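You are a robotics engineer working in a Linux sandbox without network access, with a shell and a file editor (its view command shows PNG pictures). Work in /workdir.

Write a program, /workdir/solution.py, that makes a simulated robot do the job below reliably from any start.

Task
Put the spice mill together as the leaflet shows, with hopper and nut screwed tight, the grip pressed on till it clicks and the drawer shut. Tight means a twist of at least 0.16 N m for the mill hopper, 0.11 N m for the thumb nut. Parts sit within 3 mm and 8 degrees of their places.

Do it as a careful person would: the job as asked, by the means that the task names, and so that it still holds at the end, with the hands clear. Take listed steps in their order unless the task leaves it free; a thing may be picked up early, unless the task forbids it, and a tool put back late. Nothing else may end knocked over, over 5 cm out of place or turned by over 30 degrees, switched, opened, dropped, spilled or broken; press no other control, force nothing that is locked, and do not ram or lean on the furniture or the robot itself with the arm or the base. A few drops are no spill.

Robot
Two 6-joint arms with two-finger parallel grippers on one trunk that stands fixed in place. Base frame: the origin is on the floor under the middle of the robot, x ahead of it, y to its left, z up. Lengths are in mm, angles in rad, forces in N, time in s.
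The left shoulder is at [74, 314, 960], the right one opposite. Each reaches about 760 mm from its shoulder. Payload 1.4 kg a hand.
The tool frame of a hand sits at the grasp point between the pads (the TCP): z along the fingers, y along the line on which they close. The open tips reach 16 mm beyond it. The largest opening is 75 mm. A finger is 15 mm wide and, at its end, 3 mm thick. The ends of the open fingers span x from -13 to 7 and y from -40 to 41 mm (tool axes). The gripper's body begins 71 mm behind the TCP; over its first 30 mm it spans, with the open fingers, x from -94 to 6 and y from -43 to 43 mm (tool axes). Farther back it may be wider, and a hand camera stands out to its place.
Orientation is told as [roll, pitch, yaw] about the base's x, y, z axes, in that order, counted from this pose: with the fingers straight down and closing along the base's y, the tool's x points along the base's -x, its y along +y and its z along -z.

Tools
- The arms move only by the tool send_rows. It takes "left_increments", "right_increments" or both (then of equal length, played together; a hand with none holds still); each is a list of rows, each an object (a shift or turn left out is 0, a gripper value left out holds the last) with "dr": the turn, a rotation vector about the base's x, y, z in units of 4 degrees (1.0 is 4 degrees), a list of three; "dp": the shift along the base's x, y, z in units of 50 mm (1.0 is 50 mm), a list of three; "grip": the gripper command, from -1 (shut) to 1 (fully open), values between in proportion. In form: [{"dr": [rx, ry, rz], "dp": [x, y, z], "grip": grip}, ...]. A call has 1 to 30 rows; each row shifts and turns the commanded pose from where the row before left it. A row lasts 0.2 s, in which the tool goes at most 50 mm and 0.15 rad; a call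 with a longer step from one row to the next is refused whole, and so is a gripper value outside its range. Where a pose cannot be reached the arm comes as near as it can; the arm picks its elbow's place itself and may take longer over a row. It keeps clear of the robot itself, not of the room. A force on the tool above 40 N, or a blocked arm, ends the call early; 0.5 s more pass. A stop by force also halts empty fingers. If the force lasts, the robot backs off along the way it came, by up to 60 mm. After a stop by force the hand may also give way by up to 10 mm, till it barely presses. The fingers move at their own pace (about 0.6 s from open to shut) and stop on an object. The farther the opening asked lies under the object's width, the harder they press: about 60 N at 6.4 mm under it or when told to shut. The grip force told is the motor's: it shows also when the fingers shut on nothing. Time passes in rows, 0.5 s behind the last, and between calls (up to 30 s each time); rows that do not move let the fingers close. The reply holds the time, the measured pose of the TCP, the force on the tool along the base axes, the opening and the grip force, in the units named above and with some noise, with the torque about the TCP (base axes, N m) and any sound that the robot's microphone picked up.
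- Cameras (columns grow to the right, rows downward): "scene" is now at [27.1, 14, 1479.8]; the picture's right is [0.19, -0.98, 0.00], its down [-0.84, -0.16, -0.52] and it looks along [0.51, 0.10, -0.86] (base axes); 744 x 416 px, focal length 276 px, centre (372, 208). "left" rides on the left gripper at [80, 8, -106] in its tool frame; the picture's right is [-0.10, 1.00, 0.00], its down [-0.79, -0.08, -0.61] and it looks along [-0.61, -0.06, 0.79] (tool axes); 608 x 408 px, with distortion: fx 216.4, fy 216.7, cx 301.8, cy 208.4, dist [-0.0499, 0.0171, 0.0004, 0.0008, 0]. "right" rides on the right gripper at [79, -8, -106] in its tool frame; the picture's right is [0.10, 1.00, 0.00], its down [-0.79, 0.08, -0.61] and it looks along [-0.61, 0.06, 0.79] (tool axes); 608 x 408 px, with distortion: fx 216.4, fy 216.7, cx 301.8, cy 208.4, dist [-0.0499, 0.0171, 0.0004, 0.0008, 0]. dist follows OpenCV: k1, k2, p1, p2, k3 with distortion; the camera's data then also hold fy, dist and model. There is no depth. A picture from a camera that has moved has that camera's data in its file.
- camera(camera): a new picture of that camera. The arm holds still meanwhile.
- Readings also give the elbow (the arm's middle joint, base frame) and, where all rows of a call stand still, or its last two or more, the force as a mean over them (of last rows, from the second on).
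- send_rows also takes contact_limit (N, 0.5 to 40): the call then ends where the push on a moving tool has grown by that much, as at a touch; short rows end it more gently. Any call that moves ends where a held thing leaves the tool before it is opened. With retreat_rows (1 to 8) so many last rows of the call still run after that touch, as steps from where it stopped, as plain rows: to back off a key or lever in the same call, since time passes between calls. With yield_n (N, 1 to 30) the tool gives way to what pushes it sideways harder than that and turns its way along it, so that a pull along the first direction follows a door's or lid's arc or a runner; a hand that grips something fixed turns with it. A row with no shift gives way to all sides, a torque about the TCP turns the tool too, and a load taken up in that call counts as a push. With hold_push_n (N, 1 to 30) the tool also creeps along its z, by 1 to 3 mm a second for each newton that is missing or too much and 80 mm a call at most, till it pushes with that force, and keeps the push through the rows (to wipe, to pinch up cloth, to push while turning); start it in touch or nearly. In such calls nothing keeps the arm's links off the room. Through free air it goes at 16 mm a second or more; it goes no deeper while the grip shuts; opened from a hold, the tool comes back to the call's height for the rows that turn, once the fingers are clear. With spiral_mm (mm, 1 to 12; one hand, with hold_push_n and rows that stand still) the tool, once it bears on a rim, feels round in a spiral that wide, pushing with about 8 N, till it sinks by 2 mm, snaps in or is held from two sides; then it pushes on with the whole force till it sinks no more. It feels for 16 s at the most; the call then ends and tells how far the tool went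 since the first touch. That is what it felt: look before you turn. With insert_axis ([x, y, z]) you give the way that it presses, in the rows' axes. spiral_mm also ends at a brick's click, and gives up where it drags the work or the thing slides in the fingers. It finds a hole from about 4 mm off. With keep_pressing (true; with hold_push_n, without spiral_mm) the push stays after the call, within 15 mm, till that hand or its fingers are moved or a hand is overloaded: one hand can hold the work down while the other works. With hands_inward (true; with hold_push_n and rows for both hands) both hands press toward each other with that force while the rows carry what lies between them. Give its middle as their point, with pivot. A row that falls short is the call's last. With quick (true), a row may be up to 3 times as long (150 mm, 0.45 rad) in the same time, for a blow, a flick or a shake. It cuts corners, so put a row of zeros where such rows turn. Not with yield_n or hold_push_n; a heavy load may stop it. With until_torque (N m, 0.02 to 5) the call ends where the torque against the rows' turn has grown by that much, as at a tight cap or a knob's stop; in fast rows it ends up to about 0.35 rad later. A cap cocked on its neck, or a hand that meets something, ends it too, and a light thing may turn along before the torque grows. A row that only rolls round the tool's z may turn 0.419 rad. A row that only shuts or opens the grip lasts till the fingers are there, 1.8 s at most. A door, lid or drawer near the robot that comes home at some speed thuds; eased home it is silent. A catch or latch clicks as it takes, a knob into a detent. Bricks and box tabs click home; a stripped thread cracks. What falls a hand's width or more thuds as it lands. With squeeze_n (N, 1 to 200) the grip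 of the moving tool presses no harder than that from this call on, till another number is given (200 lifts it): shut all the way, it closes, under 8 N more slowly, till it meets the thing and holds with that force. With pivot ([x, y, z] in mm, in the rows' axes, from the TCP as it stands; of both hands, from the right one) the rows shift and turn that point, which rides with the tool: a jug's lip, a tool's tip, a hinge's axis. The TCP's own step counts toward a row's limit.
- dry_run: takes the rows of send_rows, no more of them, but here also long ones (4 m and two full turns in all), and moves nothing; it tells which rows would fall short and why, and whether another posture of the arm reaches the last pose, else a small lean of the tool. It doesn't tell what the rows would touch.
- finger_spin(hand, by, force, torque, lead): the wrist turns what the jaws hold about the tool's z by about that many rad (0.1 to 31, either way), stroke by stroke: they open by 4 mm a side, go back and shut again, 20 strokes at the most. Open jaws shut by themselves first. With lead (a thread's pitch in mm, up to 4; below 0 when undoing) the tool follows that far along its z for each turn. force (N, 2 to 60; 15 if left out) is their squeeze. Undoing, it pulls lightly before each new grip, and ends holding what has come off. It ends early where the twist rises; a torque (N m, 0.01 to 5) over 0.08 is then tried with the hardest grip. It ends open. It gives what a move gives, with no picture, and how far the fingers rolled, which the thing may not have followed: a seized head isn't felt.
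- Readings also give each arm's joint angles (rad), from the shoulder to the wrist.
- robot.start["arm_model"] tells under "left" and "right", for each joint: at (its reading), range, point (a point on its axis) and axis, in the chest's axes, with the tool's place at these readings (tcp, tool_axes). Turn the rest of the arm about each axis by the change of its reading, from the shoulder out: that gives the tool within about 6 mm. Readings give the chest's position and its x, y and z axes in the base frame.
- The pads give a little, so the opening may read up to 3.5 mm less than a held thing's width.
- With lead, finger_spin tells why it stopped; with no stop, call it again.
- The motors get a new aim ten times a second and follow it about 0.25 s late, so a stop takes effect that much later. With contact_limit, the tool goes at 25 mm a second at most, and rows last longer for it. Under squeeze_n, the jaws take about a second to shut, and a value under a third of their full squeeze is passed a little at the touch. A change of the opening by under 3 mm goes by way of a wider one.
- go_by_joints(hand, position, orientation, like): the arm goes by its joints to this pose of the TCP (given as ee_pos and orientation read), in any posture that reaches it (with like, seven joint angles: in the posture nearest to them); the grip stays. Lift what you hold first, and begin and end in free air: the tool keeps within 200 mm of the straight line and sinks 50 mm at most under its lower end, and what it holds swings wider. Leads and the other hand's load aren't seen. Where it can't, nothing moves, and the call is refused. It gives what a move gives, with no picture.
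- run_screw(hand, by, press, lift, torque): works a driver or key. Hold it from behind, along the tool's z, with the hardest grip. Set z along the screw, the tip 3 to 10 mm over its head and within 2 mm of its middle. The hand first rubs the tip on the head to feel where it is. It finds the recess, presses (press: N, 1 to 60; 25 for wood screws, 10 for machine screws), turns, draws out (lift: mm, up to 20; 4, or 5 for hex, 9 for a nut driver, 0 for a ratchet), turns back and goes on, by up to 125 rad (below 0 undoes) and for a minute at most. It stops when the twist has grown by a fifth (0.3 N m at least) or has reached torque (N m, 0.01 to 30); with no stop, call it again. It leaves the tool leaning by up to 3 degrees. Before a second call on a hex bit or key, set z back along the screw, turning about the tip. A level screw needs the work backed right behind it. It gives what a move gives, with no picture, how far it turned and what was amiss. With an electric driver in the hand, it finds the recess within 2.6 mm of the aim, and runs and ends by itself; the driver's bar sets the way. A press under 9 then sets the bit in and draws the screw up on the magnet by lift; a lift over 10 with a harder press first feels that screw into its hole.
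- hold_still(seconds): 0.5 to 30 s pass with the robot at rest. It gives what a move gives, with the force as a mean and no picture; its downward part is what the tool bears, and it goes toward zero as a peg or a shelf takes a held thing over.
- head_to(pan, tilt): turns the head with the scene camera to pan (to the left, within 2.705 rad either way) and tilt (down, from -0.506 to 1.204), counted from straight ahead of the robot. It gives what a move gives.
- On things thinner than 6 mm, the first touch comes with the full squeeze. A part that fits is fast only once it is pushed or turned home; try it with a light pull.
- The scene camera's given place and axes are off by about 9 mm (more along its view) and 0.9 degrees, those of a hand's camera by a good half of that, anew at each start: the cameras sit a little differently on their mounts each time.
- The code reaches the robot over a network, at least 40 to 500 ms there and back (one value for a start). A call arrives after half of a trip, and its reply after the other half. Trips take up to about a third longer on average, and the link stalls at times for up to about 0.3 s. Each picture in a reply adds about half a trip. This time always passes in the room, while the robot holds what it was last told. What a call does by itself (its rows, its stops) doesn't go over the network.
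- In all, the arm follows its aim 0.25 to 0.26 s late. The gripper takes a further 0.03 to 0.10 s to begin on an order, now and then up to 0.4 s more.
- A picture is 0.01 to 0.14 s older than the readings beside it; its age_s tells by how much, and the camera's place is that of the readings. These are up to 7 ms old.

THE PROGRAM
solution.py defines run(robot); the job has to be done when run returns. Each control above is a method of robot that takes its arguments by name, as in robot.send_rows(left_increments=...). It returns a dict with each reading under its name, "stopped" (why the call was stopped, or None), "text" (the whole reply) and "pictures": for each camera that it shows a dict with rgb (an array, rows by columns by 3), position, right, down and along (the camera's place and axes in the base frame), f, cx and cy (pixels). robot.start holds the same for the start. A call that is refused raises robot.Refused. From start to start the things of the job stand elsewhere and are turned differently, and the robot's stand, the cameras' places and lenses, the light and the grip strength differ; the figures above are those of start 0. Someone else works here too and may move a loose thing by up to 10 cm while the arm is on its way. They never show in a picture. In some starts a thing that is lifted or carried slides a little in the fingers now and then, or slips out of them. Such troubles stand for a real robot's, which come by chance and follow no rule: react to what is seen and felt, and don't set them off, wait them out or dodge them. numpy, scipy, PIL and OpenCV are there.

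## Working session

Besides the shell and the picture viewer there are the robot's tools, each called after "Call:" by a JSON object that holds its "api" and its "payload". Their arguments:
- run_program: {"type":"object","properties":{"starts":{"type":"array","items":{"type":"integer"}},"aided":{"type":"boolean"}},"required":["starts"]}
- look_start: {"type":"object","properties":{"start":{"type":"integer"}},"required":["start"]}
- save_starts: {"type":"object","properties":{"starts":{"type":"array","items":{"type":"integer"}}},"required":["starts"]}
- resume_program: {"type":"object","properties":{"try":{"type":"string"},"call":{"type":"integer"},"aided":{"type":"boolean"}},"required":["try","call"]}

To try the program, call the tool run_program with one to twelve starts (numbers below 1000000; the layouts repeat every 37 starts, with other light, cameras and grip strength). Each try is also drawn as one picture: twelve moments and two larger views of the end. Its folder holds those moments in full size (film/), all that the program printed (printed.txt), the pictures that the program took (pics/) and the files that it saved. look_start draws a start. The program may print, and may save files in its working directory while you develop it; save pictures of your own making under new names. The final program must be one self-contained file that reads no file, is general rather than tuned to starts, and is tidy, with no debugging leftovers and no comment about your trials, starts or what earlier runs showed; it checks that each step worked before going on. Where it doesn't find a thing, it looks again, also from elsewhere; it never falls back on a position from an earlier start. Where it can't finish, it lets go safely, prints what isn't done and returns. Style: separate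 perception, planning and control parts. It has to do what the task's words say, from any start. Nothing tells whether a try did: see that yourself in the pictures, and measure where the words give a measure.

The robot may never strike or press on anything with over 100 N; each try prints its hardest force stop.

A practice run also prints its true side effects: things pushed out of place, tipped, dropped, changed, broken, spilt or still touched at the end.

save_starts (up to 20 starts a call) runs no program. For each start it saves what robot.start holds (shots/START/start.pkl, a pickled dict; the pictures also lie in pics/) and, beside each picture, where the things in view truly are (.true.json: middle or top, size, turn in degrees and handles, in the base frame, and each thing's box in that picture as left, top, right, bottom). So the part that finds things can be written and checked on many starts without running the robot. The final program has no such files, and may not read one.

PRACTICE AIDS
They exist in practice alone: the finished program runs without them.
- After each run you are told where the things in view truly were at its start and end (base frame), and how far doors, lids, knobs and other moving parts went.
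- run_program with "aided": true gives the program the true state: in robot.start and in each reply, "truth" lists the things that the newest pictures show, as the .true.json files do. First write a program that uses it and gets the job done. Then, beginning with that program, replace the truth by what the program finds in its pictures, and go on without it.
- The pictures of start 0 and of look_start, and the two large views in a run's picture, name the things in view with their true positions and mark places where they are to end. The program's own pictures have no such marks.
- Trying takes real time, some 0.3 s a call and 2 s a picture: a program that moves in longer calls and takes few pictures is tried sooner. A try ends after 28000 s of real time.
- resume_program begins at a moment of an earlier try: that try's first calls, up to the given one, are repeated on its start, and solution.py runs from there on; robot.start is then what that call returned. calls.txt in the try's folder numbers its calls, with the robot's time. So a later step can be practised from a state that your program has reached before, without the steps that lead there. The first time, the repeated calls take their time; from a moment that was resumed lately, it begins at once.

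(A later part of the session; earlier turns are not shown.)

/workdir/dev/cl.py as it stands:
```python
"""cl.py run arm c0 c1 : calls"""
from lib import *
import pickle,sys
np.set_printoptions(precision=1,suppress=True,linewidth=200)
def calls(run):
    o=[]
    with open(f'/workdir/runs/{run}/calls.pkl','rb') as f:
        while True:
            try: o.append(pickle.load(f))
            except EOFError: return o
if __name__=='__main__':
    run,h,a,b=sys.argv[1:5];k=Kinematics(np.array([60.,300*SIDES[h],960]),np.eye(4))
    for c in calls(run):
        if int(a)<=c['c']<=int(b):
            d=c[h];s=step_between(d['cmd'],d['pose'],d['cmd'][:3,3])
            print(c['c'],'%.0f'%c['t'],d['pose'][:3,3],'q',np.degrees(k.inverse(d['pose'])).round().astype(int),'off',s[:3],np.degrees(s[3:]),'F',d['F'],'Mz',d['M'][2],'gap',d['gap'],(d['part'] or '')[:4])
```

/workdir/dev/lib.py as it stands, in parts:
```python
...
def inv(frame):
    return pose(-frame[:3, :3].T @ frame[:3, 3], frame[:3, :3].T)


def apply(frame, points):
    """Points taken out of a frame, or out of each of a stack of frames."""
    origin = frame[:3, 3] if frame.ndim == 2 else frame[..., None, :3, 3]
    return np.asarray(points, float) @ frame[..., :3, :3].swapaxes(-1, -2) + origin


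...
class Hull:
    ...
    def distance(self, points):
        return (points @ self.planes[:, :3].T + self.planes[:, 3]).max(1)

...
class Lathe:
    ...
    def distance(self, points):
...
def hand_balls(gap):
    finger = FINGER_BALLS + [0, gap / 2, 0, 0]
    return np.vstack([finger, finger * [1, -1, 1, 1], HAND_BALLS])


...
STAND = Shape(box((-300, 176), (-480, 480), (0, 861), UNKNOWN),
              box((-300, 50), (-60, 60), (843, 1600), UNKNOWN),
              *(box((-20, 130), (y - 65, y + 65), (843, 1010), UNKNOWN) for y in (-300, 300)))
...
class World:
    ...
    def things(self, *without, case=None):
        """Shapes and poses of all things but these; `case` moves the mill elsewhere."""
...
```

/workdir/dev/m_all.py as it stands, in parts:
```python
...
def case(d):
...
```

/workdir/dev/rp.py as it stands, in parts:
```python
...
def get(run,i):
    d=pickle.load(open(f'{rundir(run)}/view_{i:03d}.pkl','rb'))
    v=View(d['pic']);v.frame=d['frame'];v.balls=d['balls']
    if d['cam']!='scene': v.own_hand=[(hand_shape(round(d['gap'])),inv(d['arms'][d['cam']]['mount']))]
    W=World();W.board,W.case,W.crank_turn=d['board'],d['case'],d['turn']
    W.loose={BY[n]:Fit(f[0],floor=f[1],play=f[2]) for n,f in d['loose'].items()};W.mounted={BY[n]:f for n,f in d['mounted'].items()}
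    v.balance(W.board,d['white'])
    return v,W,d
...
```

```bash
cd /workdir; cat src/p5_control.py
```

```text
# ======================================================================================
# Control
# ======================================================================================

SIDES = {"left": 1, "right": -1}
SHOULDER_PLACE = np.array([60, 300, 0])
SQUEEZE = 55


class Setback(Exception):
    """A step went wrong, and can be tried again after a new look."""


class Impasse(Exception):
    """The job can't be carried on."""


class Arm:
    """Moves one arm to true poses, making up for the sag and friction of its joints."""
    FRICTION = np.radians([0.12, 0.27, 0.25, 0.22, 0.18, 0.2])
    MOST_SAG = np.radians([0.8, 1.5, 2.5, 1.6, 1.0, 1.0])
    MOST_LAG = 40.0
    STIFFNESS = np.array([80, 80, 80, 10, 10, 10])

    def __init__(self, body, name):
        self.body, self.name = body, name
        start = body.robot.start
        base = np.array(start["chest position"]) + SHOULDER_PLACE * [1, SIDES[name], 1]
        self.command = self.read_pose
        self.kin = Kinematics(base, inv(self.command) @ camera_frame(start["pictures"][name]))
        self.sag = self.bare_sag = self.trend = np.zeros(6)
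        self.part = self.grasp = self.width = self.taken_at = None

    def reading(self, key):
        return self.body.readings[f"{self.name}_{key}"]

    @property
    def read_pose(self):
        return pose(self.reading("ee_pos"),
                    Rotation.from_euler("xyz", self.reading("orientation")).as_matrix() @ DOWN)

    @property
    def pose(self):
        return self.kin.true_pose(self.read_pose)

    @property
    def q(self):
        return self.kin.inverse(self.pose)

    @property
    def aimed_q(self):
        return self.kin.inverse(self.kin.true_pose(self.command))

    @property
    def gap(self):
        return self.reading("finger_gap")

    @property
    def twist(self):
        """The torque about the vertical that resists a clockwise turn."""
        return self.reading("torque")[2]

    @property
    def held_pose(self):
        return self.pose @ inv(self.grasp)

    def balls(self):
        return self.kin.balls(self.q, self.gap)

    def cargo(self):
        return NO_LOAD if self.part is None else apply(inv(self.grasp), self.part.shape.skin(15))

    def send(self, rows, **options):
        """Plays rows; gives the reason if the robot stopped early, which resets both arms' commands."""
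        for first in range(0, len(rows), 30):
            reply = self.body.robot.send_rows(**{f"{self.name}_increments": rows[first:first + 30]},
                                              **options)
            self.body.take(reply)
            if reply["stopped"]:
                for arm in self.body.arms.values():
                    arm.command = arm.read_pose
                return reply["stopped"]
            if any("out of reach" in key for key in reply):
                wanted, self.command = self.command, self.kin.aim_for(self.kin.forward(self.q + self.sag))
                spy.log("FELL SHORT by %.1f" % norm((wanted - self.command)[:3, 3]))  #dev
                return "it fell short" if norm((wanted - self.command)[:3, 3]) > 10 else None
        return None

    def rows_through(self, postures, pace):
        """The rows that take the command through a run of postures, at most `pace` mm in each."""
        rows, targets = [], [self.kin.aim_for(self.kin.forward(q)) for q in postures]
        if not np.isfinite(targets).all():
            raise Setback("a pose is out of reach")
        for q, target in zip(postures, targets):
            turns, step = q - self.aimed_q, step_between(self.command, target, self.command[:3, 3])
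            self.trend = np.clip(self.trend + turns / self.FRICTION / 1.4, -1, 1)
            count = int(np.nanmax([norm(step[:3]) / pace, norm(step[3:]) / 0.145, norm(turns * JOINT_LEVERS) / 65])) + 1
            rows += [{"dp": (step[:3] / 50 / count).tolist(),
                      "dr": (np.degrees(step[3:]) / 4 / count).tolist()}] * count
            self.command = target
        return rows

    def follow(self, postures, pace=35, finish=(), most_lag=MOST_LAG, **options):
        """Commands a run of postures.  A stop that was not asked for is a setback."""
        stopped = self.send(self.rows_through(postures, pace) + list(finish), **options)
        if stopped and "the held thing left" in stopped and not (self.part and self.name + " hand" in stopped):
            reached = norm((np.array(postures) - self.q) * JOINT_LEVERS, axis=1).argmin()
            return self.follow(postures[reached:], pace, finish, most_lag, **options)
        if self.part and self.gap < self.width / 2:
            name, self.part, self.sag = self.part.name, None, self.bare_sag
            raise Setback(f"the {name} slipped out of the fingers")
        if stopped and not ("until_torque" in options and "torque" in stopped):
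            raise Setback(f"the {self.name} arm stopped: {stopped}")
        if norm((self.read_pose - self.command)[:3, 3]) > most_lag:
            self.follow([self.q])
            raise Setback(f"the {self.name} arm is held up")
        return stopped

    def swing_to(self, goal):
        """Moves all joints evenly to a posture."""
        start = self.aimed_q
        count = int(max(norm((goal - start) * JOINT_LEVERS) / 36, abs(goal - start).max() / 0.11)) + 1
        self.follow(np.linspace(start, goal, count + 1)[1:], 45)
        self.learn_sag()

    def learn_sag(self, gain=0.5):
        """Notes how far the joints trail their command; holds only while the tool is free."""
        trailing = self.aimed_q - self.q - self.FRICTION * self.trend
        self.sag = np.clip(self.sag + gain * (trailing - self.sag), -self.MOST_SAG, self.MOST_SAG)

    def glide(self, *frames, pace=14, **options):
        """Takes the tool through poses on straight lines, leading each joint by its friction."""
        postures, here, way = [], self.q, self.trend
        for goal in self.kin.inverse(np.array(frames)):
            moving = abs(goal - here) * JOINT_LEVERS > 0.35
            here, way = goal, np.where(moving, np.sign(goal - here), way)
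            postures.append(goal + self.sag + self.FRICTION * way)
        return self.follow(postures, pace, **options)

    def settle(self, frame, within=1.0):
        """Brings the tool onto a pose in free air; its height counts for less."""
        for _ in range(3):
            self.glide(frame)
            if norm((self.pose - frame)[:3, 3]) > 14:
                self.relax()
                raise Setback(f"something is in the {self.name} hand's way")
            self.learn_sag()
            if norm((self.pose - frame)[:3, 3] * [1, 1, 0.4]) < within:
                break

    def press(self, force):
        """Winds the soft joints up so that the tool pushes straight down on what it rests on."""
        levers = self.pose[2, 3] - self.kin.forward(self.q + 1e-3 * np.eye(6))[:, 2, 3]
        self.follow([self.q + self.sag + force * levers / self.STIFFNESS], 8, most_lag=np.inf)

    def relax(self, *finish):
        """Stops pushing on whatever the tool touches."""
        self.follow([self.q + self.sag], finish=finish)

    @staticmethod
    def grip_row(gap):
        return {"grip": float(np.clip(gap / 37.5 - 1, -1, 1))}

    def set_gap(self, gap):
        if abs(gap - self.gap) > 1.5:
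            self.send([self.grip_row(gap)])

    def close_on(self, part, grasp, width):
        """Shuts the fingers on a part, and checks that they meet something of its width."""
        self.send([self.grip_row(0)], squeeze_n=SQUEEZE)
        if not width - 3.5 < self.gap < width + 2.5:
            raise Setback(f"the fingers shut to {self.gap} mm on the {part.name}")
        self.part, self.grasp, self.width, self.bare_sag = part, grasp, width, self.sag

    def release(self, spare=7.0):
        """Stops pressing on the held part, and opens the fingers this far off it."""
        self.part, self.sag = None, self.bare_sag
        self.relax({}, self.grip_row(self.width + 2 * spare))


class Screwing:
    """Turns the part in a hand clockwise about an upright line, stroke by stroke.  The hand's
    angle counts from the pose `start`, and keeps between `low` and `high`.  `aside` is how far
    the part has been felt to lie toward one finger when the hand is a quarter turn round."""
    FAST, SLOW, PRESS, CLEARANCE, FEEL = 0.14, 0.05, 4.0, 1.5, 0.12

    def __init__(self, arm, start, centre, low, high, progress):
        self.arm, self.part, self.thread, self.progress = arm, arm.part, arm.part.thread, progress
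        self.start, self.centre, self.low, self.high = start, centre, low, high
        self.angle, self.aside, self.before, self.on_ramp = 0.0, 0.0, progress[arm.part], False
        arm.sag = arm.bare_sag

    @property
    def turned(self):
        return self.progress[self.part]

    def poses(self, angles, press, turning=True):
        turned = self.turned + turning * (self.angle - angles)
        sunk = (np.minimum(turned, self.thread.angle) - min(self.before, self.thread.angle)) / self.thread.angle
        frames = revolved(self.start, angles, self.centre) @ pose(self.aside * np.sin(angles)[:, None] * Y)
        return shifted(frames, -(sunk * self.thread.length + press)[:, None] * Z)

    def advance(self, angles, press, **options):
        stopped = self.arm.glide(*self.poses(np.array(angles), press), pace=40, **options)
        angle = angles[-1]
        if stopped:
            angle = rotvec(self.arm.pose @ inv(self.start))[2]
        self.progress[self.part] += self.angle - angle
        self.angle = angle
        return stopped

    def stroke(self):
        """Turns as far as the hand can, and feels its way where the twist rises; True once tight."""
        while self.angle > self.low + 0.02:
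            if self.on_ramp:
                if self.tighten():
                    return True
                continue
            fast = self.thread.angle - 1.5 - self.turned
            end, pace = (max(self.low, self.angle - fast), self.FAST) if fast > 0.2 else (self.low, self.SLOW)
            angles = np.linspace(self.angle, end, int((self.angle - end) / pace) + 2)[1:]
            self.on_ramp = bool(self.advance(angles, self.PRESS, until_torque=self.FEEL))
            spy.log("  stroke %.2f h %.1f M %.2f %s" % (self.turned / 2 / np.pi, (self.arm.pose - self.start)[2, 3], self.arm.twist, "STOP" * self.on_ramp), 1 if self.on_ramp else 2)  #dev
        return False

    def tighten(self):
        """Goes on in small steps for as long as the part resists; True once it is tight."""
        twists = []
        while self.on_ramp and self.angle > self.low + 0.02:
            self.advance([self.angle - self.thread.step], 2.0)
            twists.append(self.arm.twist)
            spy.log("  tighten %.2f lag %.1f" % (self.arm.twist, np.degrees(rotvec(self.arm.pose @ inv(revolved(self.start, self.angle, self.centre)))[2])), 2)  #dev
            if twists[-1] > self.thread.twist and (twists[-1] > 1.4 * self.thread.twist or self.holds_twist()):
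                spy.log("TIGHT %.2f turns %s" % (self.turned / 2 / np.pi, twists))  #dev
                return True
            self.on_ramp = len(twists) < 3 or np.mean(twists[-3:]) > 0.075
        spy.log("  felt %s" % twists)  #dev
        return False

    def holds_twist(self):
        """A single reading is noisy, so a high one is checked by more of them."""
        twists = []
        for _ in range(2):
            self.arm.send([{}])
            twists.append(self.arm.twist)
        spy.log("  holds %s" % twists, 2)  #dev
        return np.mean(twists) > self.thread.twist - 0.02

    def take_back(self):
        """Lets go, goes back to the start of a stroke, and takes hold again."""
        arm = self.arm
        arm.release(6.5)
        angles = np.linspace(self.angle, self.high, int((self.high - self.angle) / self.FAST) + 2)[1:]
        frames = self.poses(angles, -self.CLEARANCE, turning=False)
        arm.glide(*frames, pace=40)
        arm.learn_sag(0.3)
        if norm((arm.pose - frames[-1])[:2, 3]) > 4.5:
            arm.glide(frames[-1])
        for _ in range(2):
            too_low = (frames[-1] - arm.pose)[2, 3]
            if abs(too_low) > 2.5:
                arm.glide(shifted(arm.pose, too_low * Z))
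                arm.learn_sag(0.3)
        self.angle = self.high
        before = (inv(frames[-1]) @ arm.pose)[1, 3]  #dev
        arm.close_on(self.part, arm.grasp, arm.width)
        felt = (inv(frames[-1]) @ arm.pose)[1, 3]
        self.aside = np.clip(self.aside + 0.6 * felt * np.sin(self.high), -6, 6)
        spy.log("  regrip %.1f > %.1f aside %.1f dz %.1f" % (before, felt, self.aside, (arm.pose - frames[-1])[2, 3]), 2)  #dev

    def run(self):
        """Tells whether the part got tight within a few turns more than its thread has.  Unless
        that is felt just where the thread ends, it has to be felt again with a new hold."""
        felt = 0
        while self.turned < max(self.before, self.thread.angle) + 6 * np.pi:
            if self.stroke():
                felt, late = felt + 1, self.turned - self.thread.angle
                if felt > 2 * (late < -0.6) + (late > 0.6):
                    return True
            self.take_back()
        return False


class Body:
    """The robot: its arms, its cameras and its latest readings."""

    def __init__(self, robot):
        self.robot, self.readings, self.clicked = robot, robot.start, False
        self.arms = {name: Arm(self, name) for name in SIDES}
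        self.calibration, self.whites = None, {}

    def take(self, reply):
        self.readings = reply
        self.clicked |= "snap" in str(reply.get("heard"))
        spy.reply(self, reply)  #dev

    def other(self, arm):
        return next(other for other in self.arms.values() if other is not arm)

    def turn_head(self, pan, tilt):
        self.take(self.robot.head_to(pan=pan, tilt=tilt))

    def look(self, camera):
        """A new picture, placed by the calibration and with the robot's own parts marked."""
        reply = self.robot.camera(camera=camera)
        spy.picture(self, camera, reply)  #dev
        view = View(reply["pictures"][camera])
        return self.place(view, camera) if self.calibration else view

    def place(self, view, camera):
        view.frame, view.balls = self.calibration.camera(camera, view.given), np.zeros((0, 4))
        for name, arm in self.arms.items():
            if name == camera:
                view.own_hand = [(hand_shape(round(arm.gap)), inv(arm.kin.mount))]
            else:
                centres, radii = arm.balls()
                margin = np.clip(0.15 * norm(centres - arm.pose[:3, 3], axis=1), 6, 15)
                view.balls = np.vstack([view.balls, np.c_[apply(inv(view.frame), centres), radii + margin]])
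        view.balance(self.calibration.places["board"], self.whites.get(camera))
        self.whites[camera] = view.white
        spy.view(self, camera, view)  #dev
        return view
```

```bash
cd /workdir/dev; python3 cl.py 040_start1025 right 81 101; python3 cl.py 040_start1028 right 63 82; grep -n "^8[3-9] \|^9[0-9] " ../runs/040_start1025/calls.txt | cut -c1-250 | head -20; python3 - <<'E'
from cl import *
for run,cs in (('040_start1025',range(84,90)),('040_start1028',range(66,72))):
  for c in calls(run):
    if c['c'] in cs: print({k:v for k,v in c.items() if k not in('left','right')})
E
```

```text
81 200 [ 216.1 -496.1 1008. ] q [-46   3  95  83   2  42] off [1.  1.  0.7] [-0.3 -0.  -0.4] F [0.3, 0.5, 0.6] Mz 0.01 gap 55.4 
82 207 [294.7 131.8 840.5] q [ 71  56  58  67 -13  89] off [-1.2  2.5  0.8] [ 0.1  0.2 -0.5] F [-0.8, -4.5, -0.2] Mz -0.01 gap 55.4 
84 209 [296.2 131.6 840.8] q [ 71  56  58  67 -13  90] off [0.3 2.3 1.1] [-0.  -0.  -0.3] F [1.0, 1.0, -0.4] Mz -0.02 gap 34.4 
85 210 [294.6 131.9 820.6] q [ 71  56  61  62 -13  90] off [1.1 2.8 9.3] [ 0.7 -0.3 -0.7] F [0.4, 2.5, 3.4] Mz 0.01 gap 34.4 
86 211 [294.6 131.7 819.8] q [ 71  56  62  62 -14  90] off [ 2.9  2.1 11.9] [ 0.6 -1.2 -0.7] F [0.4, 1.2, 2.6] Mz -0.01 gap 34.4 
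87 212 [294.2 132.  819.6] q [ 71  57  61  62 -14  90] off [ 2.7 -0.3 12.1] [-0.1 -1.3 -0.7] F [-0.9, -2.8, 3.2] Mz 0.03 gap 34.4 
88 213 [295.9 132.  816.7] q [ 71  57  62  61 -15  90] off [ 6.   2.1 33.6] [ 0.1 -3.5 -0.5] F [-3.3, -2.8, 11.0] Mz 0.01 gap 34.2 
89 214 [295.6 129.4 817.5] q [ 71  57  62  62 -16  90] off [ 5.7 -0.5 34.4] [-0.7 -3.3 -0.5] F [-2.6, -3.9, 9.0] Mz 0.01 gap 49.9 
90 216 [295.5 129.5 869.8] q [ 71  55  54  73 -15  90] off [ 2.   0.8 -2.3] [-0.6 -0.7 -0.4] F [2.0, 4.5, -0.3] Mz -0.01 gap 50.2 
91 218 [294.  129.  869.4] q [ 71  55  54  73 -15  90] off [ 0.5  0.3 -2.7] [-0.8 -0.2 -0.5] F [-0.4, -0.1, -0.2] Mz 0.03 gap 55.2 
92 219 [295.6 132.7 847. ] q [ 71  55  57  67 -13  90] off [-0.3  3.4  7.3] [ 0.3 -0.4 -0. ] F [0.5, 4.4, -0.3] Mz 0.03 gap 55.2 
94 221 [294.8 131.9 844. ] q [ 71  55  58  67 -13  90] off [-1.1  2.6  4.3] [-0.1 -0.1  0.1] F [0.1, -0.3, -0.4] Mz 0.0 gap 34.2 
95 222 [295.5 134.3 810.4] q [ 71  59  58  64 -13  90] off [-0.4  0.6  3.4] [-0.4 -0.3 -0.1] F [0.6, 1.0, 0.1] Mz -0.01 gap 34.2 
96 223 [296.2 139.4 814.2] q [ 71  59  57  64 -13  90] off [-0.6 -0.3 -2. ] [-0.6  0.3 -0.4] F [0.9, 3.6, -0.3] Mz -0.01 gap 34.2 
97 224 [296.9 138.4 813.8] q [ 71  59  58  63 -13  90] off [ 0.6  2.1 -0.8] [-0.   0.2 -0.5] F [2.0, 5.4, -0.1] Mz -0.01 gap 34.2 
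98 226 [296.1 136.8 794. ] q [ 71  60  60  60 -13  90] off [0.8 2.  3.4] [ 0.4 -0.1 -0.3] F [0.0, 0.3, 0.5] Mz 0.0 gap 34.2 
99 227 [296.  136.8 792.9] q [ 71  60  60  60 -13  90] off [0.7 2.  2.3] [ 0.1  0.1 -0.4] F [-0.3, -1.2, 0.4] Mz 0.01 gap 17.4 
100 231 [359.6 131.3 796.3] q [ 63  68  42  70 -10 100] off [-18.6   1.5  -4.8] [-1.2  3.9  1.7] F [-4.0, -4.9, 0.8] Mz 0.2 gap 17.4 draw
101 232 [358.4 133.4 797.2] q [ 63  68  42  70 -10 100] off [-0.9  3.2  1.7] [ 0.1 -0.1 -0.1] F [2.7, 3.9, -0.7] Mz -0.03 gap 32.4 
63 173 [ 214.9 -498.  1005.5] q [-46   1  98  80   1  44] off [ 0.4 -1.6 -0.8] [-0.1 -0.   0. ] F [-0.5, -0.6, 0.2] Mz -0.02 gap 55.0 
64 180 [289.5 140.2 842.3] q [ 72  55  58  65 -14  88] off [ 1.1 -2.3  0.9] [-0.2  0.3 -0.4] F [0.1, -2.5, -0.8] Mz -0.04 gap 55.0 
66 182 [289.7 141.1 842.9] q [ 72  55  58  65 -14  88] off [ 1.3 -1.4  1.5] [ 0.   0.  -0.3] F [1.0, -0.9, 0.7] Mz 0.01 gap 34.0 
67 183 [286.5 140.5 820.3] q [ 73  56  63  60 -14  88] off [1.4 0.7 8.4] [ 0.4 -0.4 -0.3] F [0.0, 0.3, 2.8] Mz -0.01 gap 33.9 
68 184 [287.8 139.8 819.6] q [ 72  56  63  59 -14  88] off [ 1.9  0.8 10.9] [ 0.4 -1.  -0.3] F [-1.1, 0.4, 4.4] Mz 0.0 gap 33.9 
69 185 [288.6 139.2 819.4] q [ 72  56  63  59 -14  89] off [ 3.6 -0.  13. ] [ 0.3 -1.2 -0.4] F [-1.4, -4.7, 2.7] Mz 0.02 gap 33.9 
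70 186 [287.9 140.5 817.1] q [ 73  56  63  58 -16  88] off [ 5.7  0.2 32.9] [ 0.4 -2.6 -0.6] F [-1.6, -1.5, 9.4] Mz 0.02 gap 33.8 
71 188 [288.1 138.4 817.2] q [ 73  56  64  58 -16  88] off [ 5.9 -1.9 33. ] [ 0.1 -2.9 -0.6] F [-1.2, -2.1, 9.6] Mz 0.03 gap 49.5 
72 190 [288.2 137.8 869. ] q [ 73  53  58  68 -16  88] off [ 3.5 -2.5 -3.9] [-0.6 -0.7 -0.3] F [0.9, 2.5, -0.1] Mz -0.01 gap 49.8 
73 192 [286.4 139.1 868.7] q [ 73  53  57  68 -15  88] off [ 1.7 -1.2 -4.2] [-0.4 -0.2 -0.2] F [0.3, 0.0, 0.6] Mz -0.02 gap 54.8 
74 192 [289.2 142.3 844.8] q [ 72  55  58  65 -14  88] off [ 0.8 -0.2  3.4] [ 0.3 -0.4 -0.2] F [-1.0, 0.5, 1.1] Mz -0.01 gap 54.8 
76 195 [288.9 142.5 845.1] q [ 72  55  59  64 -14  88] off [ 0.5 -0.   3.7] [ 0.4 -0.4 -0.2] F [0.7, 0.0, 0.2] Mz 0.0 gap 33.8 
77 196 [286.3 145.8 812.4] q [ 73  58  59  61 -14  88] off [ 1.2 -2.   2.6] [-0.1 -0.3 -0.3] F [-0.3, -0.8, -0.2] Mz 0.01 gap 33.8 
78 197 [290.  147.7 816.2] q [ 72  58  59  61 -14  88] off [-0.2 -3.  -2.2] [-0.6  0.2 -0.2] F [0.4, -1.4, -0.7] Mz 0.03 gap 33.8 
79 199 [287.7 147.7 793.8] q [ 73  60  60  58 -14  88] off [ 1.  -0.2  2.1] [ 0.2 -0.1 -0.2] F [-0.7, -0.3, 0.5] Mz 0.01 gap 33.8 
80 200 [287.6 147.1 793. ] q [ 73  60  61  58 -14  88] off [ 0.9 -0.8  1.3] [ 0.2 -0.1 -0.2] F [0.6, 0.1, -0.1] Mz -0.01 gap 17.5 
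81 204 [345.5 140.6 797.7] q [ 65  66  47  66 -11  98] off [-23.5   0.1  -4.1] [-1.4  4.1  1.8] F [-6.4, -7.0, 2.4] Mz 0.32 gap 17.5 draw
82 206 [344.1 141.9 798.5] q [ 65  66  46  67 -11  98] off [-0.3 -0.3  1.1] [-0.4 -0.1  0.1] F [-0.7, -1.5, 0.1] Mz -0.01 gap 32.5 
83:83 207.0 s camera
84:84 208.6 s send_rows
85:85 209.9 s send_rows
86:86 210.8 s send_rows
87:87 211.7 s send_rows
88:88 213.2 s send_rows
89:89 214.2 s send_rows
90:90 216.1 s send_rows
91:91 218.0 s send_rows
92:92 219.1 s send_rows
93:93 219.3 s camera
94:94 221.0 s send_rows
95:95 222.2 s send_rows
96:96 223.1 s send_rows
97:97 224.1 s send_rows
98:98 225.6 s send_rows
99:99 226.7 s send_rows
{'t': 208.6, 'c': 84}
{'t': 209.9, 'c': 85}
{'t': 210.8, 'c': 86}
{'t': 211.7, 'c': 87}
{'t': 213.2, 'c': 88}
{'t': 214.2, 'c': 89}
{'t': 181.7, 'c': 66}
{'t': 183.0, 'c': 67}
{'t': 184.0, 'c': 68}
{'t': 184.9, 'c': 69}
{'t': 186.5, 'c': 70}
{'t': 187.6, 'c': 71}
```

```bash
cd /workdir/dev; python3 - <<'E'
from cl import *
from rp import get
np.set_printoptions(precision=2,suppress=True,linewidth=200)
for run,cs,vi in (('040_start1025',range(84,90),22),('040_start1028',range(66,72),19)):
  v,W,d=get(run,vi)
  for c in calls(run):
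    if c['c'] in cs: print(c['c'],c['right']['F'],c['right']['M'])
  c=[c for c in calls(run) if c['c']==cs[4]][0]['right']
  print(c['pose']); B=hand_balls(34); P=apply(c['pose'],B[:,:3])
  print('stand',np.c_[P,STAND.distance(P,200)-B[:,3]][np.argsort(STAND.distance(P,200)-B[:,3])[:3]])
  for sh,f in W.things():
    dd=sh.distance(apply(inv(f),P),200)-B[:,3];i=dd.argmin()
    if dd[i]<25: print([k for k,x in globals().items() if x is sh],dd[i],B[i],P[i])
  print({p.name:f.frame[:3,3] for p,f in W.loose.items()},W.case[:3,3])
E
python3 rp.py ../v/a.png 2 800 full 040_start1025:22,23 040_start1028:19,20
```

```text
84 [1.0, 1.0, -0.4] [0.01, -0.03, -0.02]
85 [0.4, 2.5, 3.4] [0.01, 0.04, 0.01]
86 [0.4, 1.2, 2.6] [0.06, -0.01, -0.01]
87 [-0.9, -2.8, 3.2] [0.06, -0.04, 0.03]
88 [-3.3, -2.8, 11.0] [0.14, -0.11, 0.01]
89 [-2.6, -3.9, 9.0] [0.17, -0.14, 0.01]
[[  0.91  -0.32   0.25 295.9 ]
 [ -0.31  -0.95  -0.08 132.  ]
 [  0.27  -0.    -0.96 816.7 ]
 [  0.     0.     0.     1.  ]]
stand [[199.87 141.21 886.17   2.17]
 [194.87 142.   851.6    8.87]
 [214.07 182.85 886.34  15.07]]
['DRAWER', 'sh'] 4.009087944812336 [  4.  -18.5  14.    2. ] [309.06 147.11 804.34]
{'spindle': array([480.3 , 307.06, 758.  ]), 'hopper': array([342.72, 328.67, 753.46]), 'cover': array([402.48, 487.23, 746.62]), 'crank': array([552.28, -84.93, 751.85]), 'collar': array([435.39, 338.76, 751.39]), 'thumb nut': array([ 286.31, -202.94,  739.96]), 'ring burr': array([491.46, 377.4 , 751.53]), 'grip': array([257.39, 221.39, 752.  ])} [446.18 145.83 752.  ]
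66 [1.0, -0.9, 0.7] [-0.01, 0.01, 0.01]
67 [0.0, 0.3, 2.8] [0.01, -0.02, -0.01]
68 [-1.1, 0.4, 4.4] [0.04, -0.03, 0.0]
69 [-1.4, -4.7, 2.7] [0.07, -0.04, 0.02]
70 [-1.6, -1.5, 9.4] [0.07, -0.08, 0.02]
71 [-1.2, -2.1, 9.6] [0.15, -0.1, 0.03]
[[  0.91  -0.32   0.27 287.9 ]
 [ -0.32  -0.94  -0.05 140.5 ]
 [  0.27  -0.04  -0.96 817.1 ]
 [  0.     0.     0.     1.  ]]
stand [[186.4  149.48 850.91   0.4 ]
 [190.91 147.37 885.49   1.49]
 [205.21 188.93 887.44   6.21]]
['DRAWER', 'sh'] 15.315107742357554 [  4.  -18.5  14.    2. ] [301.27 156.03 805.51]
{'spindle': array([487.26, 293.77, 758.  ]), 'hopper': array([373.53, 284.17, 752.25]), 'cover': array([274.03, 362.16, 751.59]), 'crank': array([ 532.98, -166.75,  752.99]), 'collar': array([277.76, 258.74, 751.72]), 'thumb nut': array([524.53, -47.43, 751.62]), 'grip': array([477.17, -66.7 , 752.37]), 'ring burr': array([406.88, 453.52, 752.16])} [447.79 134.4  752.  ]
```

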